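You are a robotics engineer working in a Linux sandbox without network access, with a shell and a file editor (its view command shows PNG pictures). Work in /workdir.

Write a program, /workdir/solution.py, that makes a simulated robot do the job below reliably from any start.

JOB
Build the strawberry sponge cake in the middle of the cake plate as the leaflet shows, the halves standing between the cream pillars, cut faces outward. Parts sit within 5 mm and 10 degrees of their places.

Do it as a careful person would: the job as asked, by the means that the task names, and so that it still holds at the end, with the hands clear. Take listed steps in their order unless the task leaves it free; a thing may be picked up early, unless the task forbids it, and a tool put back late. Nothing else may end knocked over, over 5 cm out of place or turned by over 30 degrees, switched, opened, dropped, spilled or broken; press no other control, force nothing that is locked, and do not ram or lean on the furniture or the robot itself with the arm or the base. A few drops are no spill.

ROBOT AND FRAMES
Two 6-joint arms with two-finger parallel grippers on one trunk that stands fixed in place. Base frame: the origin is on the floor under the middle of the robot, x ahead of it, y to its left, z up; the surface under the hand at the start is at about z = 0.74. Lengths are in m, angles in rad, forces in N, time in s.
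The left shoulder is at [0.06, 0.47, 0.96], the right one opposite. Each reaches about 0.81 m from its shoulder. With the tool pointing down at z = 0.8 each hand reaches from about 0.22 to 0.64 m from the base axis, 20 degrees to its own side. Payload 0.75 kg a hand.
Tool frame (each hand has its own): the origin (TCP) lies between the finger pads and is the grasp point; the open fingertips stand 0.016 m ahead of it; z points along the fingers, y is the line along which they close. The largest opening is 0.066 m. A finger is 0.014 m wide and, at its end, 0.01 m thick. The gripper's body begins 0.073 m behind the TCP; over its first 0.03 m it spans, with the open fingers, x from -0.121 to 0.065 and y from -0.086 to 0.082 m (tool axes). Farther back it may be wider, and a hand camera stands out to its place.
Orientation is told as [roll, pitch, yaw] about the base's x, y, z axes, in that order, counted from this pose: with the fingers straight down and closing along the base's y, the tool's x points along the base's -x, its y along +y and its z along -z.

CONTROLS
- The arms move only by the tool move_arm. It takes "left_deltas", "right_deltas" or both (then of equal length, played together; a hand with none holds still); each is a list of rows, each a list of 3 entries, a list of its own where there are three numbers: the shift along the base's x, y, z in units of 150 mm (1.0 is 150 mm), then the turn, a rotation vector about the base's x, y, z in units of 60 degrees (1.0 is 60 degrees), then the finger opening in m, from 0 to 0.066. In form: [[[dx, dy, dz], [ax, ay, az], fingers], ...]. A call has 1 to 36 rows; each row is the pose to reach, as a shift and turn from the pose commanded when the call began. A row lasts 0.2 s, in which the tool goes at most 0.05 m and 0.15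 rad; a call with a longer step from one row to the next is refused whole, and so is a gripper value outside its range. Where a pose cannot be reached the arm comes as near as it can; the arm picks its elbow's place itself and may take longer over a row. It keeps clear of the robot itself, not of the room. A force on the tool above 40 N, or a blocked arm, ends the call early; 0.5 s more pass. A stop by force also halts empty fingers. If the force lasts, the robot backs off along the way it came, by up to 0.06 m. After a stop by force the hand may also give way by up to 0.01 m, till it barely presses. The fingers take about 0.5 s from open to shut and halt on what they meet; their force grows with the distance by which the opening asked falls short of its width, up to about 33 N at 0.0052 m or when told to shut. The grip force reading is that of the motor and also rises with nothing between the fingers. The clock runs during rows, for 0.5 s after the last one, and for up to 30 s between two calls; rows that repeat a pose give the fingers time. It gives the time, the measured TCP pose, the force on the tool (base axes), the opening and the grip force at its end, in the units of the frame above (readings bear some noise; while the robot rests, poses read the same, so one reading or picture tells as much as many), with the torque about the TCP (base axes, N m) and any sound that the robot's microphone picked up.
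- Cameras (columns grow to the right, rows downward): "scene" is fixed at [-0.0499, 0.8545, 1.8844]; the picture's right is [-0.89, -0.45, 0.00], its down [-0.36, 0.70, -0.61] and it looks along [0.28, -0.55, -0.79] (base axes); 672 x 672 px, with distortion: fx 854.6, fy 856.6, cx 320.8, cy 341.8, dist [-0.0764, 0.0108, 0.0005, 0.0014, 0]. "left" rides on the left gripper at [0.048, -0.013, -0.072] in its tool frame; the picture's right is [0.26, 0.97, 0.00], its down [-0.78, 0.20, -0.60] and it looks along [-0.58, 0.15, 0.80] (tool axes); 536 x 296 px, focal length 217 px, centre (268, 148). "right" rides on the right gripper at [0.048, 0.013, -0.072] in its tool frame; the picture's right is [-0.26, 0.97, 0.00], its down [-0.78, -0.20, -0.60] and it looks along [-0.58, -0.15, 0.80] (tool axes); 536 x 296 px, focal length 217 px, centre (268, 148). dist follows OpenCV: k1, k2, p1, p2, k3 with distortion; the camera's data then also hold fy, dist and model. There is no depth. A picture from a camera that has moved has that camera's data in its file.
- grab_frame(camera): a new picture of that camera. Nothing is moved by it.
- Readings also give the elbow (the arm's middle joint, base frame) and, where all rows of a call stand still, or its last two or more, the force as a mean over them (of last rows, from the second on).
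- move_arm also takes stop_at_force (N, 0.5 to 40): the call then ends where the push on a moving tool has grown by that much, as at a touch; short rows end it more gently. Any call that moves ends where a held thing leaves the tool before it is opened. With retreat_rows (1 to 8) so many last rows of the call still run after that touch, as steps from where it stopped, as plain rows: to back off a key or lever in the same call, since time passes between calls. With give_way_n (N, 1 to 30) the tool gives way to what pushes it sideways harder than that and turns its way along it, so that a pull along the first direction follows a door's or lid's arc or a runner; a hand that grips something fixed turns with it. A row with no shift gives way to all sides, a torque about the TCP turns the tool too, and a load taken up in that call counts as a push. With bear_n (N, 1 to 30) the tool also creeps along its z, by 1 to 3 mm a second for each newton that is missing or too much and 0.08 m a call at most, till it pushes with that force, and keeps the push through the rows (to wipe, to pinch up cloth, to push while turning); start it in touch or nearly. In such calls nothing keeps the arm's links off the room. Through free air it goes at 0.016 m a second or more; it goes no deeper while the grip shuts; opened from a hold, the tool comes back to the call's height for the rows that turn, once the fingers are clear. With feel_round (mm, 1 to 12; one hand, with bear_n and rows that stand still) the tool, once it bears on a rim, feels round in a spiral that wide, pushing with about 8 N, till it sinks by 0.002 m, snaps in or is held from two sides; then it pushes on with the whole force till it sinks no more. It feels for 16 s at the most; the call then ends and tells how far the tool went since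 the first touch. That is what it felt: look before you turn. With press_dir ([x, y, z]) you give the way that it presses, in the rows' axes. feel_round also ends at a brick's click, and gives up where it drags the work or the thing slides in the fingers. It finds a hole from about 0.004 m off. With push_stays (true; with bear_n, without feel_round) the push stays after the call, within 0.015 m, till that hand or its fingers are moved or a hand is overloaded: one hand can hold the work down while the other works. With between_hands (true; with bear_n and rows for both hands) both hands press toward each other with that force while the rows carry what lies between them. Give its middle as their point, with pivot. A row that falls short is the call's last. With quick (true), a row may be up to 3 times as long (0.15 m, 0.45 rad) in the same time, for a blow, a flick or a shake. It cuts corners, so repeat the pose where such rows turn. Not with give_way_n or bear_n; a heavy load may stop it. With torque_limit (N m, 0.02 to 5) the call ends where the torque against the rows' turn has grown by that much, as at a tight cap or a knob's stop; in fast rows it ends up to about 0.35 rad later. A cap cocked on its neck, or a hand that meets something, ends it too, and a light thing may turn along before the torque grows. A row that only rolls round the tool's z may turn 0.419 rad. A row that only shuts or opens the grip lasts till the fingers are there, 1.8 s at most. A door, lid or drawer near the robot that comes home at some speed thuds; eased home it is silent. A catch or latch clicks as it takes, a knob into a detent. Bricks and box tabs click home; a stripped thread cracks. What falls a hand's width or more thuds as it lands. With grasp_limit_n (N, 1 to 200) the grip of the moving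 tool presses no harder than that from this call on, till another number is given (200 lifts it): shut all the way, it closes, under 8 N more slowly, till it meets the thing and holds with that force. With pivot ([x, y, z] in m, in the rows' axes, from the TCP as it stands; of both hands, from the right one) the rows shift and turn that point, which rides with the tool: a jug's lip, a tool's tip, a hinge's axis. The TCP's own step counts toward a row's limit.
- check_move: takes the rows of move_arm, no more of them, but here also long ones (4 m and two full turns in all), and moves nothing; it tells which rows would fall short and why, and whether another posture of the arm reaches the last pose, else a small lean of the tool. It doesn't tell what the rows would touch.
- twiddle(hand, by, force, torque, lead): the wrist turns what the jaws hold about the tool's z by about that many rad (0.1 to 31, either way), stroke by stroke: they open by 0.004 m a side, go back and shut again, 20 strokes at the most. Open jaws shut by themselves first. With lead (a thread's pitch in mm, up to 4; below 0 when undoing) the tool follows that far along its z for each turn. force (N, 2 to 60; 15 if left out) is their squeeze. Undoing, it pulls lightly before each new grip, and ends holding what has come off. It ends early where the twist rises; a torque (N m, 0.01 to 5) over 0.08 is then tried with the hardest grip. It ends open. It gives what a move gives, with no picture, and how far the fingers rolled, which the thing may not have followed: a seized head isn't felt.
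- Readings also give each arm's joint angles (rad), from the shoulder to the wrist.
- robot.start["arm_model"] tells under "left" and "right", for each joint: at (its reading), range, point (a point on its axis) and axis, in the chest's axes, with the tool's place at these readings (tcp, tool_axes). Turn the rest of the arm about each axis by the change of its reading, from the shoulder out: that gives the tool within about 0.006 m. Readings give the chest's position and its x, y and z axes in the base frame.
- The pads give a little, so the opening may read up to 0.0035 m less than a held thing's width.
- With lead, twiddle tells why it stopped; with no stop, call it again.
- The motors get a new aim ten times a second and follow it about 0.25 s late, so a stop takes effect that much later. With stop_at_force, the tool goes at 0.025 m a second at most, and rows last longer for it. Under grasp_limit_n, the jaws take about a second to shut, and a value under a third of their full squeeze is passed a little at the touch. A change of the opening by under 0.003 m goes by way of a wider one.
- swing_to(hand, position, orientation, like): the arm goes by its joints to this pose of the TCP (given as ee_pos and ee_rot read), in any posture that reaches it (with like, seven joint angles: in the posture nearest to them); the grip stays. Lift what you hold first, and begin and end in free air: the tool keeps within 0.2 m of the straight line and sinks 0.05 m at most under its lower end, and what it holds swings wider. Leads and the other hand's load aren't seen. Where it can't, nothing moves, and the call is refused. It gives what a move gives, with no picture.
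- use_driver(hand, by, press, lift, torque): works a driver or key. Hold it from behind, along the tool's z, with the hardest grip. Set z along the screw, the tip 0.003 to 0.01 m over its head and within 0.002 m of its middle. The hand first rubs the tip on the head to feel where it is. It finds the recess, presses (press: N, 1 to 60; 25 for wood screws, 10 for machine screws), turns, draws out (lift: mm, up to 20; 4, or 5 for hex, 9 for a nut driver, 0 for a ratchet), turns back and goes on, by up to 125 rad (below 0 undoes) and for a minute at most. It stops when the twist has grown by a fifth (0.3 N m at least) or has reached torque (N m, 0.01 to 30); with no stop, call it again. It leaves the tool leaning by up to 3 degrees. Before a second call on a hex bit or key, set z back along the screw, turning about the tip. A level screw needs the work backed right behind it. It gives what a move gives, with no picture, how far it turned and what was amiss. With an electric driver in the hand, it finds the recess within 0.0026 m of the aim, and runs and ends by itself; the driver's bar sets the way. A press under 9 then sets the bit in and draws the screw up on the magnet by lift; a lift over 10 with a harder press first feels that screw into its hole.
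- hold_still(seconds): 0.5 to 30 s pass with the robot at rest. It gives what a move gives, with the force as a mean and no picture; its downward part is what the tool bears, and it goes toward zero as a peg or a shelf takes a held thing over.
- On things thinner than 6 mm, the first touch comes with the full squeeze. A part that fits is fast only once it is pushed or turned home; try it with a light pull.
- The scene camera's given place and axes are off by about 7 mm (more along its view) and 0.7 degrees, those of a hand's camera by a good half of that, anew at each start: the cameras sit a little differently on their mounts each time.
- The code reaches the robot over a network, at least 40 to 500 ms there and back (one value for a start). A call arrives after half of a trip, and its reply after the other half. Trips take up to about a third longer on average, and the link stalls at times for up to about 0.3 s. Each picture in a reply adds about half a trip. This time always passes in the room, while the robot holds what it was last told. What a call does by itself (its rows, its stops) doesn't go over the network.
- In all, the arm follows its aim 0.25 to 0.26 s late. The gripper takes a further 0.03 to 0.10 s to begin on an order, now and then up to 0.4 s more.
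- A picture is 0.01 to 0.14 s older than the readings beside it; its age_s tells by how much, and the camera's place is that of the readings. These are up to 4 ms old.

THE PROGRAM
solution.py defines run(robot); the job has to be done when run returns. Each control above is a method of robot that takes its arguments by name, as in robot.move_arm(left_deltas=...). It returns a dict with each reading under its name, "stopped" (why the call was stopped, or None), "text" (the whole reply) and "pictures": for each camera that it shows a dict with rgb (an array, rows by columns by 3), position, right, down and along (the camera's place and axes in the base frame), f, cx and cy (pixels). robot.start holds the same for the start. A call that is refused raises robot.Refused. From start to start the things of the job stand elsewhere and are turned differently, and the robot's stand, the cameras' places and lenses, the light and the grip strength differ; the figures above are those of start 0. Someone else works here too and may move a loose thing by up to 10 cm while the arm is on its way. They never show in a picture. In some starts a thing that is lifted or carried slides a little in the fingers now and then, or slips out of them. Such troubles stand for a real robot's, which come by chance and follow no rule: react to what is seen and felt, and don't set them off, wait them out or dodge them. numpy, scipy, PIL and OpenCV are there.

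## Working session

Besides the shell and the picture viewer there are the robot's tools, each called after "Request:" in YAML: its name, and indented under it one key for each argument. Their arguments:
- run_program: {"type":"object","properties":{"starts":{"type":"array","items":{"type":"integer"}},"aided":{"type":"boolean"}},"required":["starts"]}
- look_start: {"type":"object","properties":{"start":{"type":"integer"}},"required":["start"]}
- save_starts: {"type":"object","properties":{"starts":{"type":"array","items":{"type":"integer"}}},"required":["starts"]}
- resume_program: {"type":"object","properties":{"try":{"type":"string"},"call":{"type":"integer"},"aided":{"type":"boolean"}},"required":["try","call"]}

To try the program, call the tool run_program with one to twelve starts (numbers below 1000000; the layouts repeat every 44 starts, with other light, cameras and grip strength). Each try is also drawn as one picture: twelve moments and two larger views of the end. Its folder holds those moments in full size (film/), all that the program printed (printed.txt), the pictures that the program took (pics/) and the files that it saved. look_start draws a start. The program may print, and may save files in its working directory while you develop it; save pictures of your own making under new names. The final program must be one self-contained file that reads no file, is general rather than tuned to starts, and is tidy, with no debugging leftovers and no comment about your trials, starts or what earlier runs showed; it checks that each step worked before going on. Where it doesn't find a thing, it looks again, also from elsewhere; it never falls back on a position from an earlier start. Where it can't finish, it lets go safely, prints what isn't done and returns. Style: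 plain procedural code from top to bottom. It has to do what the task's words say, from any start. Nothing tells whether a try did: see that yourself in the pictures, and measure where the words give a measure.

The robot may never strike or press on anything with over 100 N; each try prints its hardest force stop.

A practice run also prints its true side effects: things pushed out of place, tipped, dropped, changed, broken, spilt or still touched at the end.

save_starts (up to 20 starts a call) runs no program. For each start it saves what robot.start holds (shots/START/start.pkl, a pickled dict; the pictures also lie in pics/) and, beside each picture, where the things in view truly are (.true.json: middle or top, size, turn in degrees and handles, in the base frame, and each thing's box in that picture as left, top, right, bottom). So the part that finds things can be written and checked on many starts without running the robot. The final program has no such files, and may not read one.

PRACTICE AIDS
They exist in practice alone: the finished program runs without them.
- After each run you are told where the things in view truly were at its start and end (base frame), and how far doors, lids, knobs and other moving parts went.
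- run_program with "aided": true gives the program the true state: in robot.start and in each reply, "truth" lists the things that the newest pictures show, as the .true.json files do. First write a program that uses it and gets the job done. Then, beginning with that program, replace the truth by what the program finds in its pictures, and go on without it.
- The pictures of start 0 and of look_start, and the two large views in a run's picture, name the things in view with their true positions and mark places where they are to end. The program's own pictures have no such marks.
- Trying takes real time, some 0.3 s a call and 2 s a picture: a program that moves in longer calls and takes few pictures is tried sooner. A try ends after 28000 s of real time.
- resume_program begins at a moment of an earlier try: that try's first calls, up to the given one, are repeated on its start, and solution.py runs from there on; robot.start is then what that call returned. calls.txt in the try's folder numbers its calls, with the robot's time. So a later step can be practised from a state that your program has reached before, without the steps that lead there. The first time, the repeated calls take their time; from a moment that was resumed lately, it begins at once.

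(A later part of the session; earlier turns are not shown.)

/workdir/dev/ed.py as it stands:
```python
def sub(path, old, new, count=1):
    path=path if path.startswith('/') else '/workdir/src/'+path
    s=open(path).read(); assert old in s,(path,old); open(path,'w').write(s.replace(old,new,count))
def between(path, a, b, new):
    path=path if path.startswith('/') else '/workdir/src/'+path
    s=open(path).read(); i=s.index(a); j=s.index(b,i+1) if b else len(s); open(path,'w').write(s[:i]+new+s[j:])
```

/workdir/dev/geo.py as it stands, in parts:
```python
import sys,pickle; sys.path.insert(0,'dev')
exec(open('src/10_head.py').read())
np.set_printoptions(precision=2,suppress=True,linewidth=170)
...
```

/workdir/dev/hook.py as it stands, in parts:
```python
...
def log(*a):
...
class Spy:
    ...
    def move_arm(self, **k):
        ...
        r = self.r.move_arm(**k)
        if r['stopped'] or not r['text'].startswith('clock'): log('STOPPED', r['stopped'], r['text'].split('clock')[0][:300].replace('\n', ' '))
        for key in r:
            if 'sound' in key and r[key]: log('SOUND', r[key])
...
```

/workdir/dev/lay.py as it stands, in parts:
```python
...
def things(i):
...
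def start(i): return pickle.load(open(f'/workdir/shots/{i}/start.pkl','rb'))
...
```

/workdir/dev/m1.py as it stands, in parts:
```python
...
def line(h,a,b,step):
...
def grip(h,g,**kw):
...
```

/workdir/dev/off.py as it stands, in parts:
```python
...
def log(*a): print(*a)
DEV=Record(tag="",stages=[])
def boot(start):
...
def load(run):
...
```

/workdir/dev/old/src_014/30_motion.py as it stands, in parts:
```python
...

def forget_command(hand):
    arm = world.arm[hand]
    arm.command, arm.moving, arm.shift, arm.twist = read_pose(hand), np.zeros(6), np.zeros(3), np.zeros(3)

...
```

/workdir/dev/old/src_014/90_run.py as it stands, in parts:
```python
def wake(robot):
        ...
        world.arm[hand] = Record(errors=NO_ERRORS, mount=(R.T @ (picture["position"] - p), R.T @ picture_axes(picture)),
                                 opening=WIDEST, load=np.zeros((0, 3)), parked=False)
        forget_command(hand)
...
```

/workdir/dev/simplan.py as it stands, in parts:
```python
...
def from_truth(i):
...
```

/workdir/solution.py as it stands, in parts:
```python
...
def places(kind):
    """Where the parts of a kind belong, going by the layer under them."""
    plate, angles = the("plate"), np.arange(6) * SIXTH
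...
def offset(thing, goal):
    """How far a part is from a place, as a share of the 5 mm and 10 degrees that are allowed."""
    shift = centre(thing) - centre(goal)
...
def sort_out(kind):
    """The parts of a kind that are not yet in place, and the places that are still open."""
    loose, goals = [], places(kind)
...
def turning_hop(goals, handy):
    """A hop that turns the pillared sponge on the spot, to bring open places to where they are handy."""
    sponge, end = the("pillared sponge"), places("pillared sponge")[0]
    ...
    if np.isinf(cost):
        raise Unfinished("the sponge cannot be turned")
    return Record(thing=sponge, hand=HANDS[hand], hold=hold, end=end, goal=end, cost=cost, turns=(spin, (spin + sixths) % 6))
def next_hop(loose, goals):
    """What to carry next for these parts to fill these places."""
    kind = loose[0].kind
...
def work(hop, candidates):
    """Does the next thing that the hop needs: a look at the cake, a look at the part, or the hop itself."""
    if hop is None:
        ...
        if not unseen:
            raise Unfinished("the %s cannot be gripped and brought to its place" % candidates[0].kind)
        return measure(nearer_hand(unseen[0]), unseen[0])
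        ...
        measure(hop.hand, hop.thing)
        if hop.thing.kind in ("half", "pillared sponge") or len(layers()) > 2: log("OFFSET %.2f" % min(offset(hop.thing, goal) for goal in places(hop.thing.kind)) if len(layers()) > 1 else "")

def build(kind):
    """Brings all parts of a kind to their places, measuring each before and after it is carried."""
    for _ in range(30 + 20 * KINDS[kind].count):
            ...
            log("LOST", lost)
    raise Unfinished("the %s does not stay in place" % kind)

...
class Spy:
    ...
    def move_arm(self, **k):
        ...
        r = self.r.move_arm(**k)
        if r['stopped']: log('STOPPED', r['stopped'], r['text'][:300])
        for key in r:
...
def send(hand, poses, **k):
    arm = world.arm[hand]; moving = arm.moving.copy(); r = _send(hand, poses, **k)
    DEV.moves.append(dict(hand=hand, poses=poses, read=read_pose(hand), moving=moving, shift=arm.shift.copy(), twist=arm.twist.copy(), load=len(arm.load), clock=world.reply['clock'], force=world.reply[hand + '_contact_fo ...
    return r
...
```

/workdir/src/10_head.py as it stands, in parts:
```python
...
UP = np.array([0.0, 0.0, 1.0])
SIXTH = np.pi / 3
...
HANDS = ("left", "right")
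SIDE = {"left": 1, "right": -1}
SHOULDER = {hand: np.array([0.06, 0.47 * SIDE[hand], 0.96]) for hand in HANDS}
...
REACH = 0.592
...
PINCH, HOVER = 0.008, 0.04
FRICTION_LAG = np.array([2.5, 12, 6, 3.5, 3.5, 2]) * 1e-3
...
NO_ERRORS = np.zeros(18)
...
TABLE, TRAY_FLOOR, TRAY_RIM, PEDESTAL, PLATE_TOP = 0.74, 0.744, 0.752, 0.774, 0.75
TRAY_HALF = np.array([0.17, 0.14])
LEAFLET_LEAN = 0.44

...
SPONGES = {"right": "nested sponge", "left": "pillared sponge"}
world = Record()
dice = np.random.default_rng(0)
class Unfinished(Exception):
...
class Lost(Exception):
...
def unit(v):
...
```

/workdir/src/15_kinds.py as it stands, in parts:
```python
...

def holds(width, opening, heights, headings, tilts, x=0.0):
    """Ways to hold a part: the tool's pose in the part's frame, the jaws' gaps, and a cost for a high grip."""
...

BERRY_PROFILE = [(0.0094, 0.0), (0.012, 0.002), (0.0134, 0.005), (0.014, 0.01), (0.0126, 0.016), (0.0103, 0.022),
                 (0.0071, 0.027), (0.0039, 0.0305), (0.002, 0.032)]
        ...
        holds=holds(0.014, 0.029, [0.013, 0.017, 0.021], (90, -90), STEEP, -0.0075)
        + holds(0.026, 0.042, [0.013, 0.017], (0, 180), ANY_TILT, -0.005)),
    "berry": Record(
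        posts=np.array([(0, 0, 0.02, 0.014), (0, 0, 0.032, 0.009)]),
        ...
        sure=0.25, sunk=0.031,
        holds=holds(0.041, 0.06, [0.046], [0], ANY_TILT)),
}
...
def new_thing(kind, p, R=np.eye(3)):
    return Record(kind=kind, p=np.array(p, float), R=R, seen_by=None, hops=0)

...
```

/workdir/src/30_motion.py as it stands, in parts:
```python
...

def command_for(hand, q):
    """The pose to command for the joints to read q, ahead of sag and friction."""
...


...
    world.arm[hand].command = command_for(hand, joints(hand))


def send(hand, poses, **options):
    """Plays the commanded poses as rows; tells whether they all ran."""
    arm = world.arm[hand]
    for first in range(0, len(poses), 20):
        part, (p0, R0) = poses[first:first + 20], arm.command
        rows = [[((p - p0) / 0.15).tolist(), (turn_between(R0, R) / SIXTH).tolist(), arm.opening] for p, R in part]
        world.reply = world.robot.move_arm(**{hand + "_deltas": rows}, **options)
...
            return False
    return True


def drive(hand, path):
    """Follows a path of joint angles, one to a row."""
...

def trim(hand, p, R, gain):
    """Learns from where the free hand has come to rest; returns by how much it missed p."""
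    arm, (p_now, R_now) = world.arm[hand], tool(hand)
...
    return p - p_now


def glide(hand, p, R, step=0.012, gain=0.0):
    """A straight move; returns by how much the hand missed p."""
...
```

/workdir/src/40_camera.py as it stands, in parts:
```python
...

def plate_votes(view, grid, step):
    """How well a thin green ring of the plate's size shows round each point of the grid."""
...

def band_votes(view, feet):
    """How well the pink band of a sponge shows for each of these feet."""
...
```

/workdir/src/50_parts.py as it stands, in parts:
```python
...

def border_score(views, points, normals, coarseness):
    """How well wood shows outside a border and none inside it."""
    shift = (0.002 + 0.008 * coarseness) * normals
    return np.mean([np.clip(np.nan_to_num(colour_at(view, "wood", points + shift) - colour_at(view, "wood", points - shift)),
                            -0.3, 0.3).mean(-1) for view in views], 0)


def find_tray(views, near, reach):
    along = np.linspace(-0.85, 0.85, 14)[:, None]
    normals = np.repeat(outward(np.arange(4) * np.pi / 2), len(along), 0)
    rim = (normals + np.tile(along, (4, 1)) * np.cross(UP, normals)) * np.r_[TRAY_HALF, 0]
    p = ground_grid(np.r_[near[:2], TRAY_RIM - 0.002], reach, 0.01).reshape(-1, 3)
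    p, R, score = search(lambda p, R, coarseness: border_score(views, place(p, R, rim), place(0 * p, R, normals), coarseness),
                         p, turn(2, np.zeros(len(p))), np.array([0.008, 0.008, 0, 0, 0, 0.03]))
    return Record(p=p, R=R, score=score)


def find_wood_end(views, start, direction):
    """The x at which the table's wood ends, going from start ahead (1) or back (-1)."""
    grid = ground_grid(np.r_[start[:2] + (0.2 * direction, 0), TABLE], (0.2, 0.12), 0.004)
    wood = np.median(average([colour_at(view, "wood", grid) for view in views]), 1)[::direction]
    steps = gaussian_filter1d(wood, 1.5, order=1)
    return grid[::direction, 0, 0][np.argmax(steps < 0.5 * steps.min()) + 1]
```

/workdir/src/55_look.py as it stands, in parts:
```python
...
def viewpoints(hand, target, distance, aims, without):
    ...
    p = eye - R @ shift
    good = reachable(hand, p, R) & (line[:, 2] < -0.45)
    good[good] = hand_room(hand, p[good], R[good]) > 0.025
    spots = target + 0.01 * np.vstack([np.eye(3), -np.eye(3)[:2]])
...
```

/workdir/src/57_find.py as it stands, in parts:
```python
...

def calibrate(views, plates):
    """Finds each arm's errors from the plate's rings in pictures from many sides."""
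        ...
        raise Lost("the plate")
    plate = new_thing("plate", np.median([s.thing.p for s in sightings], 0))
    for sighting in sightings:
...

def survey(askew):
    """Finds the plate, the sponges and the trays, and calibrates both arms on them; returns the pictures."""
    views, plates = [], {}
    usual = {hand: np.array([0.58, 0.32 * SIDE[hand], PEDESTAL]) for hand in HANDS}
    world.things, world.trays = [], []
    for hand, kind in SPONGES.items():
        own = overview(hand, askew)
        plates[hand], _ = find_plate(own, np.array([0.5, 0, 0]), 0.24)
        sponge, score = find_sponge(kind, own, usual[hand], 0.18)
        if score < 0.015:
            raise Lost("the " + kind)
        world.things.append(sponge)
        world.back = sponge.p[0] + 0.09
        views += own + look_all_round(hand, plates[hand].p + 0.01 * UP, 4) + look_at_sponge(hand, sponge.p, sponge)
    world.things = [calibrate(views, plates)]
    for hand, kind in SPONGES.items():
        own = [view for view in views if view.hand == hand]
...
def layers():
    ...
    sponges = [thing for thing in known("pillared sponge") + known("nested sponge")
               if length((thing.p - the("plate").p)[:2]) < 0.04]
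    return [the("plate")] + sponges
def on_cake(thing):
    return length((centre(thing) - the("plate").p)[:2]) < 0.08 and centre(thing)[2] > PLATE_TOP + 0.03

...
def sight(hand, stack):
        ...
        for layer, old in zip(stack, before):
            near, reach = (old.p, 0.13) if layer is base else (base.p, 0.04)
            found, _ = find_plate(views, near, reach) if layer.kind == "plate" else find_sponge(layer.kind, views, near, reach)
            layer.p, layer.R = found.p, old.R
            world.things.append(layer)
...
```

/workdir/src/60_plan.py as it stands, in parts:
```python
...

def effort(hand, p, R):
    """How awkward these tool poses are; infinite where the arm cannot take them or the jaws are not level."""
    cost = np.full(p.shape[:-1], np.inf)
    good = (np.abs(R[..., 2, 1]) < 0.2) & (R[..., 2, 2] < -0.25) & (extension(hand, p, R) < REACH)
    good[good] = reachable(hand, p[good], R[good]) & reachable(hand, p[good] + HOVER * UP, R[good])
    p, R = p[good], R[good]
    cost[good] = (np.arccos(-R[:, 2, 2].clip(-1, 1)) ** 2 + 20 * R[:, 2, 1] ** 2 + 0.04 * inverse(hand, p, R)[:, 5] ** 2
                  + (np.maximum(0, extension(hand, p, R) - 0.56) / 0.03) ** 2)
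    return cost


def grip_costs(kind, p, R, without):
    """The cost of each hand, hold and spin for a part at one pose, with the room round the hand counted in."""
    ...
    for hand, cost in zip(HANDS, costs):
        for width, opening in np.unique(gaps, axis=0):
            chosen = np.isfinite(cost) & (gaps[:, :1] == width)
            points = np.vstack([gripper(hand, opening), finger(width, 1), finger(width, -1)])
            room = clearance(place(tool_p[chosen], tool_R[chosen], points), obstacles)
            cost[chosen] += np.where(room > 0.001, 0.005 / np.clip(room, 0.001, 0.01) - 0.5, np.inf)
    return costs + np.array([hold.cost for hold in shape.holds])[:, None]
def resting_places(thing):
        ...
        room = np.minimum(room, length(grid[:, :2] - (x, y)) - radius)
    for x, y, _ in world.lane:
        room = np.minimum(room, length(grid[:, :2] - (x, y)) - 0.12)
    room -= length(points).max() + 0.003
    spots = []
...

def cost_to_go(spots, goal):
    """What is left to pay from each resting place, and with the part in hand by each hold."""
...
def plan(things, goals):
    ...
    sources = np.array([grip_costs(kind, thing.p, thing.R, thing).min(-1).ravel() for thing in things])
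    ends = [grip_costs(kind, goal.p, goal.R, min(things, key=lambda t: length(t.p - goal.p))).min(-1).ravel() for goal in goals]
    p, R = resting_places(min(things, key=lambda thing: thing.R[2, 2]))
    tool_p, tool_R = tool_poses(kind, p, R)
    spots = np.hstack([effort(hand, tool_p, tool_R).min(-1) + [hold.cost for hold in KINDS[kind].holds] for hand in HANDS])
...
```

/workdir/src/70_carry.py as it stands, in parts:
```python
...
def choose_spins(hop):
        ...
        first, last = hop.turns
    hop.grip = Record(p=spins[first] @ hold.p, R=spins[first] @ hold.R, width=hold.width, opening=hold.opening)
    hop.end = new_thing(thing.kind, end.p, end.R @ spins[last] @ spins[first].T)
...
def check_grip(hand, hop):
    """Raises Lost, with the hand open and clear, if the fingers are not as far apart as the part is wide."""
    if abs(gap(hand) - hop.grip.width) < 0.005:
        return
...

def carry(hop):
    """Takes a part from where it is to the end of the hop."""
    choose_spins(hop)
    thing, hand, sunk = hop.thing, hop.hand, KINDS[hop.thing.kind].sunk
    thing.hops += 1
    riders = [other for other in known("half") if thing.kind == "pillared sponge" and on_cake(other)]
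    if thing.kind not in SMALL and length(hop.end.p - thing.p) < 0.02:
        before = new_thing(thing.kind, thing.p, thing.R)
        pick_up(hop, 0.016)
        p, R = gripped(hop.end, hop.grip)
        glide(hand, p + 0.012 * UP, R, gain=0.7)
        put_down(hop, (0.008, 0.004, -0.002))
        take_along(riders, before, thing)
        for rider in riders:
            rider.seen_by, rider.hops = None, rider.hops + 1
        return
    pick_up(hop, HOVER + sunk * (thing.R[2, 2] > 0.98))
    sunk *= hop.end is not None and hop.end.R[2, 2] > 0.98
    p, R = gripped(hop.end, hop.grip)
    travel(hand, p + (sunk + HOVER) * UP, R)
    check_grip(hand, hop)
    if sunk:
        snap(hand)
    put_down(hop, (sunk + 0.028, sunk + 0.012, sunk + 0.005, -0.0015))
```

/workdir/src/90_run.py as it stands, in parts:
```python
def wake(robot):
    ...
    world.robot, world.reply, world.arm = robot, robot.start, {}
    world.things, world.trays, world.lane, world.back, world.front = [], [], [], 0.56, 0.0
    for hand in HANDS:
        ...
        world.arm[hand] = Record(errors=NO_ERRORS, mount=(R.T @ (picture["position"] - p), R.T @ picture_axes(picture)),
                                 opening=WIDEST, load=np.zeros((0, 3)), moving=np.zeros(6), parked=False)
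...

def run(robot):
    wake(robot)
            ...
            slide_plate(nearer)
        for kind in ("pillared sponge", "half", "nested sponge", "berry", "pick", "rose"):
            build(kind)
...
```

```bash
cd /workdir; mkdir -p dev/old && cp -r src dev/old/src_014 && rm src/75_plate.py && cat > /tmp/e.py <<'E'
exec(open('/workdir/dev/ed.py').read())
between('30_motion.py','def command_for','def drive','''def command_for(hand, q):
    """The pose to command for the joints to read q, ahead of sag and friction."""
    return forward(hand, q + sag(q) + FRICTION_LAG * world.arm[hand].moving, NO_ERRORS)


def renew_command(hand):
    """Takes the arm to rest where the robot's own commanded pose puts it."""
    world.arm[hand].command = command_for(hand, joints(hand))


def send(hand, poses, **options):
    """Plays the commanded poses as rows; tells whether they all ran."""
    arm = world.arm[hand]
    for first in range(0, len(poses), 20):
        part, (p0, R0) = poses[first:first + 20], arm.command
        rows = [[((p - p0) / 0.15).tolist(), (turn_between(R0, R) / SIXTH).tolist(), arm.opening] for p, R in part]
        world.reply = world.robot.move_arm(**{hand + "_deltas": rows}, **options)
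        arm.command, (p, R) = part[-1], read_pose(hand)
        if world.reply["stopped"] or length(p - arm.command[0]) > 0.04 or length(turn_between(R, arm.command[1])) > 0.15:
            log("ASTRAY", (p - arm.command[0]) * 1e3, np.degrees(turn_between(R, arm.command[1])))
            renew_command(hand)
            return False
    return True


''')
between('30_motion.py','def trim','def glide','''def trim(hand, p, R, gain):
    """Learns from where the free hand has come to rest; returns by how much it missed p."""
    arm, (p_now, R_now) = world.arm[hand], tool(hand)
    arm.command = arm.command[0] - gain * (p - p_now), rotation(-gain * turn_between(R_now, R)) @ arm.command[1]
    return p - p_now


''')
sub('90_run.py','''        forget_command(hand)
        world.arm[hand].command = command_for(hand, joints(hand))
''','''        renew_command(hand)
''')
sub('90_run.py','load=np.zeros((0, 3)), parked=False)','load=np.zeros((0, 3)), moving=np.zeros(6), parked=False)')
sub('/workdir/dev/hook.py',"shift=arm.shift.copy(), twist=arm.twist.copy(), ","")
sub('/workdir/dev/hook.py',"        if r['stopped']: log('STOPPED', r['stopped'], r['text'][:300])","        if r['stopped'] or not r['text'].startswith('clock'): log('STOPPED', r['stopped'], r['text'].split('clock')[0][:300].replace('\\n', ' '))")
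E
python3 /tmp/e.py; python3 - <<'E'
import pickle
s=pickle.load(open('/workdir/shots/15/start.pkl','rb')); print(s['text'][:200])
E
cat > dev/f1.py <<'E'
exec(open('/workdir/dev/off.py').read())
rows=[]
for run in ('014_start0','014_start3'):
    D=load(run); prev={}
    for m in D['moves']:
        h=m['hand']; q=readings(h,*m['read']); qc=readings(h,*m['poses'][-1])
        if h in prev and m['ran'] and m['who'].startswith(('glide<lower','travel')):
            rows.append((run,h,m['who'],m['load'],q,qc-q-sag(q),m['moving'],q-prev[h],len(m['poses'])))
        prev[h]=q
fig=[]
for j in range(6):
    for who in ('travel','glide'):
        R=[r for r in rows if r[2].startswith(who) and r[3]==0]
        e=np.array([r[5][j] for r in R])*1e3; mv=np.array([r[6][j] for r in R]); dq=np.array([r[7][j] for r in R])*1e3
        out='j%d %-6s'%(j,who)
        for lo,hi in ((0,3),(3,10),(10,40),(40,1e4)):
            k=(np.abs(dq)>=lo)&(np.abs(dq)<hi)
            if k.sum()>4: out+=' | n%3d lag %5.1f sd %4.1f'%(k.sum(),np.median((e*mv)[k]),np.std((e*mv)[k]))
            else: out+=' |'+' '*23
        print(out,' mean+ %.1f mean- %.1f'%(np.median(e[mv>0]),np.median(e[mv<0])))
E
python3 dev/f1.py
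```

```text
clock: 0.0
left_ee_pos: [0.387, 0.2768, 0.9901]
left_ee_rot: [0.009, 0.014, -0.001]
left_contact_force: [-0.6, 0.1, 0.0]
left_ft_torque: [-0.03, 0.01, 0.02]
left_gripper_width: 0.0658
left_grip_force:
j0 travel |                        |                        | n 20 lag   2.5 sd  1.4 | n204 lag   1.7 sd  2.6  mean+ 2.4 mean- -1.7
j0 glide  | n 75 lag   2.2 sd  2.4 | n  9 lag   1.8 sd  1.7 |                        |                         mean+ 2.7 mean- -0.9
j1 travel |                        |                        | n 22 lag  15.2 sd  5.4 | n203 lag  14.1 sd  6.2  mean+ 10.3 mean- -17.1
j1 glide  |                        |                        | n 61 lag   7.9 sd  3.5 | n 19 lag   3.8 sd  2.3  mean+ 6.8 mean- nan
j2 travel |                        |                        | n  7 lag  11.8 sd 10.1 | n217 lag   6.3 sd  8.1  mean+ 4.5 mean- -12.6
j2 glide  | n 16 lag   5.6 sd  3.4 | n 41 lag   6.2 sd  5.9 | n 27 lag   6.1 sd  4.6 |                         mean+ 6.2 mean- -6.0
j3 travel | n 15 lag   3.9 sd  3.7 | n 16 lag   0.7 sd  3.8 | n 18 lag   2.9 sd  4.5 | n178 lag   2.6 sd  4.6  mean+ 0.9 mean- -3.6
j3 glide  | n 27 lag   3.9 sd  4.9 | n 29 lag   2.6 sd  4.9 | n 19 lag   3.6 sd 10.0 | n  9 lag   3.2 sd  9.8  mean+ 1.9 mean- -5.3
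j4 travel |                        | n  6 lag   2.6 sd  5.9 | n 24 lag  -1.4 sd  7.9 | n193 lag   2.7 sd  7.4  mean+ 6.9 mean- -0.2
j4 glide  |                        |                        | n 56 lag  -1.0 sd  6.2 | n 25 lag   2.6 sd  5.4  mean+ nan mean- -1.4
j5 travel |                        |                        | n 11 lag   2.0 sd  2.7 | n215 lag   3.1 sd  5.1  mean+ 4.1 mean- -2.2
j5 glide  | n 23 lag   2.6 sd  5.7 | n 25 lag   3.0 sd  4.8 | n 22 lag  -0.6 sd 10.3 | n 14 lag  -0.6 sd  8.9  mean+ 6.5 mean- -0.8
numpy/_core/fromnumeric.py:3860: RuntimeWarning: Mean of empty slice.
  return _methods._mean(a, axis=axis, dtype=dtype,
numpy/_core/_methods.py:144: RuntimeWarning: invalid value encountered in scalar divide
  ret = ret.dtype.type(ret / rcount)
```

```bash
cd /workdir; cat > /tmp/e.py <<'E'
exec(open('/workdir/dev/ed.py').read())
# ---- kinds
between('15_kinds.py','def holds','BERRY_PROFILE','''def holds(width, opening, heights, headings, tilts, x=0.0, askew=0, rough=False):
    """Ways to hold a part: the tool's pose in the part's frame and the jaws' gaps. A rough one only serves to fetch it."""
    return [Record(p=np.array([x, 0, height]) - PINCH * R[:, 2], R=R, width=width, opening=opening, rough=rough,
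                   cost=0.4 * rank + 6 * rough)
            for rank, height in enumerate(heights) for heading in headings
            for R in attitude(np.radians(heading), np.radians(tilts), np.radians(askew))]


''')
sub('15_kinds.py','''(0, 180), ANY_TILT, -0.005)),''','''(0, 180), ANY_TILT, -0.005)
        + holds(0.021, 0.042, [0.011], (30, 60, 120, 150, 210, 240, 300, 330), [-60, -45, 45, 60], -0.006, rough=True)),''')
sub('15_kinds.py','''holds=holds(0.041, 0.06, [0.046], [0], ANY_TILT)),''','''holds=holds(0.04, 0.058, [0.046], [0], ANY_TILT)
        + [hold for askew in (-35, 35) for hold in holds(0.04, 0.064, [0.046], [0], ANY_TILT, 0, askew, True)]),''')
sub('15_kinds.py','seen_by=None, hops=0)','seen_by=None, slack=0.45 if kind in SMALL else 0.25)')
# ---- plan
between('60_plan.py','def effort','def grip_costs','''def effort(hand, p, R):
    """How awkward these tool poses are; infinite where the arm cannot take them."""
    cost = np.full(p.shape[:-1], np.inf)
    good = (np.abs(R[..., 2, 1]) < 0.6) & (R[..., 2, 2] < -0.25) & (extension(hand, p, R) < REACH)
    good[good] = reachable(hand, p[good], R[good]) & reachable(hand, p[good] + HOVER * UP, R[good])
    p, R = p[good], R[good]
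    cost[good] = (np.arccos(-R[:, 2, 2].clip(-1, 1)) ** 2 + 10 * R[:, 2, 1] ** 2 + 0.04 * inverse(hand, p, R)[:, 5] ** 2
                  + (np.maximum(0, extension(hand, p, R) - 0.56) / 0.03) ** 2)
    return cost


''')
sub('60_plan.py','''            cost[chosen] += np.where(room > 0.001, 0.005 / np.clip(room, 0.001, 0.01) - 0.5, np.inf)''',
'''            tight = 0.005 / np.clip(room, 0.001, 0.01) - 0.5 + 5000 * np.maximum(0, 0.001 - room)
            cost[chosen] += np.where(room > -0.003, tight, np.inf)''')
sub('60_plan.py','''        for width, opening in np.unique(gaps, axis=0):
            chosen = np.isfinite(cost) & (gaps[:, :1] == width)''','''        for width, opening in np.unique(gaps, axis=0):
            chosen = np.isfinite(cost) & (gaps == (width, opening)).all(1)[:, None]''')
sub('60_plan.py','''    for x, y, _ in world.lane:
        room = np.minimum(room, length(grid[:, :2] - (x, y)) - 0.12)
''','')
sub('60_plan.py','''def cost_to_go''','''def near_places(goal):
    """Places beside a sponge's own where it stands firm, so that one hand can pass it to the other."""
    shifts = np.vstack([reach * outward(np.arange(12) * np.pi / 6) for reach in (0.012, 0.022)])
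    return goal.p + shifts, np.tile(goal.R, (len(shifts), 1, 1))


def cost_to_go''')
sub('60_plan.py','''    ends = [grip_costs(kind, goal.p, goal.R, min(things, key=lambda t: length(t.p - goal.p))).min(-1).ravel() for goal in goals]
    p, R = resting_places(min(things, key=lambda thing: thing.R[2, 2]))
''','''    barred = [np.inf if hold.rough else 0 for hold in KINDS[kind].holds]
    ends = [(grip_costs(kind, goal.p, goal.R, min(things, key=lambda t: length(t.p - goal.p))).min(-1) + barred).ravel()
            for goal in goals]
    p, R = resting_places(min(things, key=lambda thing: thing.R[2, 2])) if kind in SMALL else near_places(goals[0])
''')
# ---- plate finder
between('40_camera.py','def plate_votes','def band_votes','''def border_score(views, points, normals, coarseness):
    """How well wood shows outside a border and none inside it."""
    shift = (0.002 + 0.008 * coarseness) * normals
    return np.mean([np.clip(np.nan_to_num(colour_at(view, "wood", points + shift) - colour_at(view, "wood", points - shift)),
                            -0.3, 0.3).mean(-1) for view in views], 0)


def spot_plate(views, near, reach):
    """Roughly where the plate is, going by its edge."""
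    grid, normals = ground_grid(np.r_[near[:2], PLATE_TOP], reach, 0.01), outward(np.arange(32) * np.pi / 16)
    return best_of(grid, border_score(views, grid[..., None, :] + 0.11 * normals, normals, 2.5))[0]


def plate_votes(view, grid, step):
    """How well a thin green ring of the plate's size shows round each point of the grid."""
    top = np.nan_to_num(colour_at(view, "green", grid), nan=0.0).astype(np.float32)
    ridge = np.clip(top - cv2.medianBlur(top, 5), 0, 0.1) * (top > -0.15)
    offsets = length(ground_grid(np.zeros(3), 0.1, step)) - KINDS["plate"].circles[0][3]
    ring, halo = np.exp(-(offsets / 0.004) ** 2), np.exp(-(offsets / 0.01) ** 2)
    return cv2.filter2D(ridge, -1, ring / ring.sum() - halo / halo.sum(), borderType=cv2.BORDER_CONSTANT)


def find_plate(views, near):
    grid = ground_grid(np.r_[near[:2], PLATE_TOP], 0.15, 0.002)
    votes = np.mean([plate_votes(view, grid, 0.002) for view in views], 0)
    p, score = best_of(grid[50:-50, 50:-50], votes[50:-50, 50:-50])
    return new_thing("plate", np.r_[p[:2], TABLE]), score


''')
between('50_parts.py','def border_score','def find_tray','')
between('57_find.py','def calibrate','    plate = new_thing("plate", np.median','''def calibrate(views, near):
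    """Finds each arm's errors from the plate's rings in pictures from many sides."""
    sightings = []
    for view in views:
        seen, score = find_plate([view], near)
        if score > 0.003:
            sightings.append(trace(view, seen, 6))
    log("calibrate", near, [sum(s.view.hand == hand for s in sightings) for hand in HANDS])
    if min(sum(s.view.hand == hand for s in sightings) for hand in HANDS) < 4:
        raise Lost("the plate")
''')
between('57_find.py','def survey','    for hand, kind in SPONGES.items():\n        own = [view','''def survey(askew):
    """Finds the plate, the sponges and the trays, and calibrates both arms on them; returns the pictures."""
    usual = {hand: np.array([0.58, 0.32 * SIDE[hand], PEDESTAL]) for hand in HANDS}
    world.things, world.trays = [], []
    views = overview("left", askew) + overview("right", askew)
    plate = spot_plate(views, np.array([0.5, 0.0]), 0.24)
    for hand, kind in SPONGES.items():
        sponge, score = find_sponge(kind, [view for view in views if view.hand == hand], usual[hand], 0.18)
        if score < 0.015:
            raise Lost("the " + kind)
        world.things.append(sponge)
    world.back = min(sponge.p[0] for sponge in world.things) + 0.09
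    for hand, kind in SPONGES.items():
        views += look_all_round(hand, plate, 5) + look_at_sponge(hand, the(kind).p, the(kind))
    world.things = [calibrate(views, plate)]
''')
sub('57_find.py','''            near, reach = (old.p, 0.13) if layer is base else (base.p, 0.04)
            found, _ = find_plate(views, near, reach) if layer.kind == "plate" else find_sponge(layer.kind, views, near, reach)
''','''            if layer.kind == "plate":
                found, _ = find_plate(views, spot_plate(views, old.p, 0.13))
            else:
                found, _ = find_sponge(layer.kind, views, *((old.p, 0.13) if layer is base else (base.p, 0.06)))
''')
sub('57_find.py','''the("plate").p)[:2]) < 0.04]''','''the("plate").p)[:2]) < 0.065]''')
sub('57_find.py','''length((centre(thing) - the("plate").p)[:2]) < 0.08 and''','''length((centre(thing) - layers()[-1].p)[:2]) < 0.08 and''')
sub('55_look.py','''    good = reachable(hand, p, R) & (line[:, 2] < -0.45)
''','''    good = reachable(hand, p, R) & (line[:, 2] < -0.45) & (p[:, 2] > (TABLE if world.trays else ABOVE_ALL))
''')
sub('10_head.py','LEAFLET_LEAN = 0.44','LEAFLET_LEAN, ABOVE_ALL = 0.44, 0.875')
sub('90_run.py','world.things, world.trays, world.lane, world.back, world.front = [], [], [], 0.56, 0.0','world.things, world.trays, world.back, world.front = [], [], 0.56, 0.0')
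E
python3 /tmp/e.py; cat > src/80_job.py <<'E'


# ---------------------------------------------------------------- the steps of the leaflet

def places(kind):
    """Where the parts of a kind belong, going by the layer under them."""
    plate, angles = the("plate"), np.arange(6) * SIXTH
    if kind == "pillared sponge":
        return [new_thing(kind, plate.p + 0.01 * UP)]
    lower_layer = the("pillared sponge")
    if kind == "half":
        return [new_thing(kind, lower_layer.p + R @ (0.07, 0, 0.03), R) for R in lower_layer.R @ turn(2, angles + SIXTH / 2)]
    if kind == "nested sponge":
        return [new_thing(kind, np.r_[(plate.p + lower_layer.p)[:2] / 2, PLATE_TOP + 0.064], lower_layer.R)]
    upper_layer = the("nested sponge")
    if kind == "berry":
        return [new_thing(kind, upper_layer.p + R @ (0.056, 0, 0.03)) for R in upper_layer.R @ turn(2, angles)]
    return [new_thing(kind, upper_layer.p + {"pick": -0.023, "rose": 0.028}[kind] * UP)]


def offset(thing, goal):
    """How far a part is from a place, as a share of the 5 mm and 10 degrees that are allowed."""
    shift = centre(thing) - centre(goal)
    tilt = np.arccos(min(1, thing.R[2, 2]))
    spins = KINDS[thing.kind].spins
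    yaw = abs(wrap(bearing(thing.R[:, 0]) - bearing(goal.R[:, 0]), 2 * np.pi / spins)) * (spins <= 6)
    return max(length(shift[:2]) / 0.005, abs(shift[2]) / 0.008, max(tilt, yaw) / np.radians(10))


def sort_out(kind):
    """The parts of a kind that are not yet in place, and the places that are still open."""
    loose, goals = [], places(kind)
    for thing in known(kind):
        goal = min(goals, key=lambda goal: offset(thing, goal))
        if offset(thing, goal) < thing.slack:
            goals = [other for other in goals if other is not goal]
        else:
            loose.append(thing)
    return loose, goals


def work_site():
    """Where on the plate the pillared sponge stands while it gets its halves: nearer a shoulder if the plate is far off."""
    site = places("pillared sponge")[0]
    ways = [(SHOULDER[hand] - site.p) * (1, 1, 0) for hand in HANDS]
    way = ways[int(length(ways[0]) > length(ways[1]) + 0.07)]
    if length(way) > 0.645:
        site.p = site.p + unit(way) * min(0.045, length(way) - 0.625)
    return site


def turning_hop(goals, handy):
    """A hop that turns the pillared sponge on the spot, to bring open places to where they are handy."""
    sponge, end = the("pillared sponge"), work_site()
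    end.R = turn(2, SIXTH * np.round(bearing(sponge.R[:, 0]) / SIXTH))
    costs = grip_costs(sponge.kind, sponge.p, sponge.R, sponge)
    tool_p, tool_R = tool_poses(sponge.kind, sponge.p[None], sponge.R[None])
    rolls = np.array([inverse(hand, tool_p[0], tool_R[0])[..., 5] for hand in HANDS])
    options = []
    for sixths in (-2, -1, 1, 2):
        turned = [sponge.p + turn(2, sixths * SIXTH) @ (goal.p - sponge.p) for goal in goals]
        apart = np.array([min(length(p - spot.p) for spot in handy) for p in turned])
        both = costs + np.roll(grip_costs(sponge.kind, end.p, end.R, sponge), -sixths, 2)
        both[np.abs(rolls - np.roll(rolls, -sixths, 2)) > 2.8] = np.inf
        both[[HANDS.index(hand) for hand in HANDS if world.arm[hand].parked]] += 1
        options.append((both.min() - 3 * (apart < 0.02).sum() + 40 * apart.min(), sixths, np.unravel_index(both.argmin(), both.shape)))
    cost, sixths, (hand, hold, spin) = min(options)
    if np.isinf(cost):
        raise Unfinished("the sponge cannot be turned")
    return Record(thing=sponge, hand=HANDS[hand], hold=hold, end=end, goal=end, cost=cost, turns=(spin, (spin + sixths) % 6))


def next_hop(loose, goals):
    """What to carry next for these parts to fill these places."""
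    if loose[0].kind != "half":
        return plan(loose, goals)
    sponge, site = the("pillared sponge"), work_site()
    if length(sponge.p - site.p) > 0.012:
        return plan([sponge], [site])
    everywhere, others = places("half"), world.things
    world.things = [thing for thing in others if thing.kind != "half"]
    costs = [(grip_costs("half", spot.p, spot.R, None).min((1, 2)) + (0, 1.5)).min() for spot in everywhere]
    world.things = others
    handy = [spot for spot, cost in zip(everywhere, costs) if cost <= max(1.7, min(costs) + 0.8)]
    ready = [goal for goal in goals if min(length(goal.p - spot.p) for spot in handy) < 0.02]
    if not ready:
        return turning_hop(goals, handy)
    near = [thing for thing in loose if on_cake(thing) and min(length(thing.p - goal.p) for goal in ready) < 0.03]
    return plan(near or [thing for thing in loose if not on_cake(thing)] or loose, ready)


def nearer_hand(thing):
    return min(HANDS, key=lambda hand: length(thing.p - SHOULDER[hand]) + 0.12 * world.arm[hand].parked)


def work(hop, candidates):
    """Does the next thing that the hop needs: a look at the cake, a look at the part, or the hop itself."""
    if hop is None:
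        unseen = [thing for thing in candidates if thing.seen_by is None]
        if not unseen:
            raise Unfinished("the %s cannot be gripped and brought to its place" % candidates[0].kind)
        return measure(nearer_hand(unseen[0]), unseen[0])
    log("plan", hop.thing.kind, hop.hand, "%.1f" % hop.cost, hop.thing.p * 1e3, hop.end.p * 1e3, hop.turns)
    DEV.tag = hop.thing.kind
    if length((hop.end.p - the("plate").p)[:2]) < 0.125 and layers()[-1].seen_by != hop.hand:
        sight(hop.hand, layers())
    elif hop.thing.seen_by != hop.hand:
        measure(hop.hand, hop.thing)
    else:
        if hop.end is hop.goal and not hop.turns:
            hop.thing.slack = min(0.9, hop.thing.slack + 0.08)
        carry(hop)
        DEV.tag = "after " + hop.thing.kind
        measure(hop.hand, hop.thing)
        log("OFFSET %.2f" % min(offset(hop.thing, goal) for goal in places(hop.thing.kind)))


def build(kind):
    """Brings all parts of a kind to their places, measuring each before and after it is carried."""
    DEV.mark(kind)
    for _ in range(30 + 25 * KINDS[kind].count):
        try:
            search_table(kind)
            loose, goals = sort_out(kind)
            if not goals:
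                return
            work(next_hop(loose, goals), loose)
        except Lost as lost:
            log("LOST", lost)
    raise Unfinished("the %s does not stay in place" % kind)


def in_place(kind):
    """Measures the parts of a kind that have not been seen since they moved; tells whether all are in place."""
    try:
        for thing in sorted(known(kind), key=lambda thing: bearing(thing.p - the("plate").p)):
            if thing.seen_by is None:
                hand = nearer_hand(layers()[-1])
                if layers()[-1].seen_by != hand:
                    sight(hand, layers())
                measure(hand, thing)
    except Lost:
        return False
    log("in place", kind, ["%.2f" % min(offset(thing, goal) for goal in places(kind)) for thing in known(kind)])
    return not sort_out(kind)[1]


def complete(kinds):
    """Builds a stage of the cake, over again if one of its steps has upset another."""
    for _ in range(5):
        for kind in kinds:
            build(kind)
        if all(in_place(kind) for kind in kinds):
            return
    raise Unfinished("the %s does not stay in place" % " or ".join(sorted(set(kinds))))
E
cat > /tmp/e.py <<'E'
exec(open('/workdir/dev/ed.py').read())
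between('90_run.py','def run(',None,'''def first_look():
    for attempt in range(4):
        try:
            views = survey(0.25 * attempt * (-1) ** attempt)
            take_stock(views)
            log("stock", [missing(k) for k in SMALL], world.front, world.back, [(t.kind[:3], (t.p * 1e3).round()) for t in world.things[:3] + known("rose")])
            return
        except Lost as lost:
            log("LOST", lost)
    raise Unfinished("the plate and the sponges cannot be found")


def run(robot):
    wake(robot)
    try:
        first_look()
        complete(["pillared sponge", "half", "pillared sponge"])
        complete(["nested sponge"])
        complete(["berry", "pick", "rose"])
    except Unfinished as reason:
        print("Not finished:", reason)
    use(None)
''')
between('70_carry.py','def carry',None,'''def carry(hop):
    """Takes a part from where it is to the end of the hop."""
    choose_spins(hop)
    thing, hand, sunk = hop.thing, hop.hand, KINDS[hop.thing.kind].sunk
    if thing.kind not in SMALL and length(hop.end.p - thing.p) < 0.07:
        riders = [other for other in known("half") if thing.kind == "pillared sponge" and on_cake(other)]
        before = new_thing(thing.kind, thing.p, thing.R)
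        pick_up(hop, 0.016)
        p, R = gripped(hop.end, hop.grip)
        glide(hand, p + 0.012 * UP, R, gain=0.7)
        put_down(hop, (0.008, 0.004, -0.002))
        take_along(riders, before, thing)
        for rider in riders:
            rider.seen_by, rider.slack = None, max(rider.slack, 0.66)
        return
    pick_up(hop, HOVER + sunk * (thing.R[2, 2] > 0.98))
    sunk *= hop.end.R[2, 2] > 0.98
    p, R = gripped(hop.end, hop.grip)
    travel(hand, p + (sunk + HOVER) * UP, R)
    check_grip(hand, hop)
    if sunk:
        snap(hand)
    put_down(hop, (sunk + 0.028, sunk + 0.012, sunk + 0.005, -0.0015))
''')
sub('70_carry.py','width=hold.width, opening=hold.opening)','width=hold.width, opening=hold.opening,\n                      play=0.01 if hold.rough else 0.005)')
sub('70_carry.py','hop.grip.width) < 0.005','hop.grip.width) < hop.grip.play')
sub('/workdir/dev/off.py','DEV=Record(tag="",stages=[])','DEV=Record(tag="",stages=[],mark=lambda k:None)')
sub('/workdir/dev/off.py','parked=False)','parked=False,moving=np.zeros(6))')
E
python3 /tmp/e.py
cat > dev/simjob.py <<'E'
"""Runs the job logic on true layouts with perfect execution."""
exec(open('/workdir/dev/simplan.py').read().split("def goals_for")[0])
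OUT=[]
def log(*a): pass
def measure(hand,t): t.seen_by=hand
def sight(hand,stack):
    for t in stack: t.seen_by=hand
def search_table(kind): pass
def carry(hop):
    choose_spins(hop); t=hop.thing
    for h in HANDS: world.arm[h].parked=h!=hop.hand
    riders=[o for o in known('half') if t.kind=='pillared sponge' and on_cake(o)]; before=new_thing(t.kind,t.p,t.R)
    t.p,t.R=hop.end.p,hop.end.R; take_along(riders,before,t)
    direct=min(offset(t,g) for g in places(t.kind))<0.1
    OUT.append({'pillared sponge':'S','nested sponge':'N'}.get(t.kind,t.kind[0])+hop.hand[0].upper()+('t' if hop.turns else '%.0f'%hop.cost if direct else '>')+'!'*KINDS[t.kind].holds[hop.hold].rough)
if __name__=='__main__':
  for i in map(int,sys.argv[1:]):
    from_truth(i); c=the('plate').p; t0=time.time(); OUT.clear(); n={k:len(known(k)) for k in KINDS}
    for kinds in (["pillared sponge", "half", "pillared sponge"],["nested sponge"],["berry","pick"]):
        for kind in kinds:
            try:
                while kind in SMALL and kind!='pick' and missing(kind):
                    p,R=resting_places(new_thing(kind,[0,0,0])); k=dice.choice(np.flatnonzero((p[:,1]*(1 if kind=='half' else -1)>0.25)&(p[:,0]<0.55))); world.things.append(new_thing(kind,p[k],R[k]))
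                if known(kind): build(kind)
            except Unfinished as e: OUT.append('FAIL-'+kind)
            except IndexError: OUT.append('?')
    print(i,*['%.2f'%length((c-SHOULDER[h])[:2]) for h in HANDS],*OUT,'%.0fs'%(time.time()-t0),flush=True)
E
(python3 dev/simjob.py 15 25 28 26 14 29 23 17 24 > /tmp/a.txt 2>&1 &  python3 dev/simjob.py 30 19 21 6 8 16 33 1 12 > /tmp/b.txt 2>&1; wait); cat /tmp/a.txt /tmp/b.txt
```

```text
15 0.69 0.78 SL1 SL> hL2 hL2 hL2 SLt hL3 SLt hL> hL2 SLt hL> hL2 SL4 NR> NL2 bR3 bR3 bR> bL2 bR> bL1 bR> bL13 FAIL-berry pL2 37s
25 0.69 0.76 SL1 SL> hL1 hL2 hL2 SLt hL2 SLt hL3 SLt hL> hL2 SL5 NR5 bR2 bR3 bR> bL1 bR> bL3 bR> bL13 bR25 pL2 42s
28 0.67 0.77 SL1 SL> hL1 hL1 hL2 SLt hL2 SLt hL> hL2 SLt hL> hL2 SL3 NR> NL2 bR2 bR3 bR> bL2 bR> bL2 bR> bL2 bR> bL13 pL2 61s
26 0.72 0.69 SL3 SR> hL4 hL4 SLt hL4 hL4 SLt hL4 SLt hL> hL4 SR4 NR2 bR1 bR1 bR3 bR3 bR> bL3 bR13 pL3 37s
14 0.69 0.69 SL1 SL> hL1 hL2 hL2 SLt hL3 SLt hL3 SLt hL> hL2 SR4 NR2 bR1 bR1 bR2 bR3 bR> bL3 bR12 pL2 40s
29 0.75 0.58 SL> SR0 hR2 hL> hR0 hL> hR1 SRt hL> hR0 hL> hR0 SRt FAIL-half NR0 bR1 bR1 bR1 bR1 bR1 bR1 pL3 44s
23 0.74 0.62 SL> SR1 hL> hR2 hL> hR1 hL> hR1 SRt hL> hR1 hL> hR2 SRt hL> hR2 NR1 bR1 bR1 bR1 bR2 bR2 bR2 pL3 44s
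17 0.73 0.58 SL> SR0 hL> hR0 hL> hR0 hL> hR1 SRt hL> hR1 hL> hR0 SRt hL> hR0 NR0 bR1 bR1 bR1 bR1 bR1 bR1 pL3 49s
24 0.71 0.67 SL2 SR> hL3 hL3 SLt hL3 hL3 SLt hL3 SLt hL3 SR3 NR2 bR1 bR1 bR2 bR3 bR3 bR5 pL2 33s
30 0.73 0.63 SL3 hL> hR3 hL> hR2 SRt hL> hR3 SRt hL> hR3 SRt hL> hR3 SRt hL> hR3 NR1 bR1 bR1 bR1 bR1 bR2 bR2 pL3 46s
19 0.69 0.60 SL1 hL> hR4 hL> hR4 hL> hR4 SRt hL> hR4 hL> hR4 SRt hL> hR4 NR1 bR1 bR1 bR1 bR1 bR1 bR1 pL2 53s
21 0.69 0.65 SL1 SR> hL1 hL2 hL2 SLt hL2 SLt hL2 SLt hL> hR2 SR2 NR1 bR1 bR1 bR2 bR2 bR3 bR4 pL2 47s
6 0.68 0.59 SL1 hL> hR3 hL> hR3 hL> hR3 SRt hL> hR3 hL> hR3 SRt hL> hR3 NR1 bR1 bR1 bR1 bR1 bR1 bR1 pL2 50s
8 0.68 0.59 SL1 hL> hR1 hL> hR1 hL4 hL> hR0 SRt hL> hR1 hL> hR1 NR1 bR1 bR1 bR1 bR1 bR2 bR2 pL2 60s
16 0.67 0.52 SL1 hL> hR1 hL> hR2 hL> hR1 hL4 hL4 hL> hR1 NR0 bR1 bR1 bR1 bR1 bR1 bR1 pL2 60s
33 0.67 0.62 SL1 SR> hL1 hL1 hL2 SLt hL2 hL3 SLt hL> hR1 SR1 NR1 bR1 bR1 bR1 bR2 bR2 bR2 pL2 40s
1 0.66 0.61 SL1 SR> hL1 hL1 hL2 SLt hL2 hL2 SLt hL> hR1 SR1 NR1 bR1 bR1 bR1 bR2 bR2 bR2 pL2 40s
12 0.65 0.71 SL1 SL> hL1 hL1 hL2 SLt hL1 hL2 SLt hL> hL2 SL2 NR2 bR1 bR2 bR3 bR3 bR> bL1 bR> bL2 pL2 34s
```

```bash
cd /workdir; cat > /tmp/e.py <<'E'
exec(open('/workdir/dev/ed.py').read())
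between('80_job.py','def next_hop','def nearer_hand','''def handy_places():
    """The places between the pillars that a hand gets at with ease."""
    everywhere, others = places("half"), world.things
    world.things = [thing for thing in others if thing.kind != "half"]
    costs = [(grip_costs("half", spot.p, spot.R, None).min((1, 2)) + (0, 1.5)).min() for spot in everywhere]
    world.things = others
    return [spot for spot, cost in zip(everywhere, costs) if cost <= max(1.7, min(costs) + 0.8)]


def next_hop(loose, goals):
    """What to carry next for these parts to fill these places; the remotest place comes first."""
    if loose[0].kind == "half":
        if length(the("pillared sponge").p - work_site().p) > 0.012:
            return plan(known("pillared sponge"), [work_site()])
        handy = handy_places()
        if all(apart(goal.p, handy) > 0.02 for goal in goals):
            return turning_hop(goals, handy)
        goals = [goal for goal in goals if apart(goal.p, handy) < 0.02]
    astray = [thing for thing in loose if on_cake(thing) and apart(thing.p, goals) < 0.04]
    if astray:
        return plan(astray, goals)
    remotest = max(goals, key=lambda goal: min(length(goal.p - SHOULDER[hand]) for hand in HANDS))
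    return plan([thing for thing in loose if not on_cake(thing)] or loose, [remotest] if loose[0].kind == "berry" else goals)


''')
sub('80_job.py','''        apart = np.array([min(length(p - spot.p) for spot in handy) for p in turned])''','''        gaps = np.array([apart(p, handy) for p in turned])''')
sub('80_job.py','''3 * (apart < 0.02).sum() + 40 * apart.min()''','''3 * (gaps < 0.02).sum() + 40 * gaps.min()''')
sub('80_job.py','''def work_site''','''def apart(p, things):
    return min(length(p - thing.p) for thing in things)


def work_site''')
sub('80_job.py','''length(ways[0]) > length(ways[1]) + 0.07)]''','''length(ways[0]) > max(0.7, length(ways[1]) + 0.05))]''')
sub('80_job.py','min(0.045, length(way)','min(0.05, length(way)')
E
python3 /tmp/e.py; (python3 dev/simjob.py 15 25 28 26 14 > /tmp/a.txt 2>&1 &  python3 dev/simjob.py 19 6 8 16 24 > /tmp/b.txt 2>&1; wait); cat /tmp/a.txt /tmp/b.txt
cat > dev/i9.py <<'E'
exec(open('/workdir/dev/simplan.py').read().split("def goals_for")[0])
from_truth(29); forget(the('pillared sponge'))
for t in known('half'):
    c=grip_costs('half',t.p,t.R,t)[...,0]; k=np.unravel_index(c.argmin(),c.shape)
    print(t.p,'%.0f'%np.degrees(bearing(t.R[:,0])),'L %.3f'%length((t.p-SHOULDER['left'])[:2]),'bearing %.0f'%np.degrees(bearing(t.p-SHOULDER['left'])),c.min(),k, 'back %.3f'%(world.back-t.p[0]))
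E
python3 dev/i9.py
```

```text
15 0.69 0.78 SL1 SL> hL1 hL2 hL2 SLt hL3 SLt hL> hL2 SLt hL> hL2 SL4 NR> NL2 bR5 bR> bL13 bR3 bR> bL2 bR3 bR> bL1 pL2 44s
25 0.69 0.76 SL1 SL> hL1 hL2 hL2 SLt hL2 SLt hL3 SLt hL> hL2 SL4 NR5 bR4 bR> bL13 bR2 bR> bL2 bR3 bR> bL1 pL2 48s
28 0.67 0.77 SL1 SL> hL1 hL1 hL2 SLt hL1 SLt hL> hL1 SLt hL> hL1 SL3 NR> NL2 bR4 bR> bL2 bR2 bR> bL2 bR3 bR> bL2 pL2 53s
26 0.72 0.69 SL3 SR> hL3 hL4 SLt hL4 hL4 SLt hL4 SLt hL> hL4 SR3 NR2 bR> bR13 bL2 bR2 bR2 bR2 bR2 pL3 58s
14 0.69 0.69 SL1 SL> hL1 hL2 hL2 SLt hL3 SLt hL3 SLt hL> hL2 SR2 NR2 bR7 bR> bL3 bR2 bR1 bR3 bR1 pL2 33s
19 0.69 0.60 SL1 SR> hL1 hL1 SRt hL1 hL2 SRt hL2 hL5 SR1 NR1 bR1 bR1 bR1 bR1 bR1 bR1 pL2 37s
6 0.68 0.59 SL1 SR> hL1 hL1 hL2 SRt hL3 hL4 SLt FAIL-half SR1 NR1 bR1 bR1 bR1 bR1 bR1 bR1 pL2 34s
8 0.68 0.59 SL1 SR> hL1 hL2 hL2 SRt hL2 hL3 SLt hL4 SR1 NR1 bR2 bR2 bR1 bR1 bR1 bR1 pL2 37s
16 0.67 0.52 SL1 SR> hL1 hL1 hL2 SRt hL2 hL2 SLt hL2 SR1 NR0 bR1 bR1 bR1 bR1 bR1 bR1 pL2 40s
24 0.71 0.67 SL2 SR> hL2 hL3 hL3 SLt hL3 SLt hL4 SLt hL> hL3 SR2 NR2 bR2 bR3 bR2 bR2 bR2 bR1 pL2 39s
[0.62 0.11 0.74] 104 L 0.664 bearing -32 24.797873998935472 (np.int64(0), np.int64(31)) back 0.124
[0.38 0.02 0.74] -156 L 0.553 bearing -54 0.0019413432478405737 (np.int64(0), np.int64(8)) back 0.361
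[0.69 0.11 0.74] 130 L 0.722 bearing -30 inf (np.int64(0), np.int64(0)) back 0.058
[0.48 0.28 0.74] 63 L 0.461 bearing -24 6.119460748880175e-05 (np.int64(0), np.int64(25)) back 0.264
[0.5  0.2  0.74] 77 L 0.519 bearing -31 0.0044239357321333266 (np.int64(0), np.int64(25)) back 0.241
[0.42 0.12 0.74] -165 L 0.500 bearing -45 0.04273042638877161 (np.int64(0), np.int64(133)) back 0.329
```

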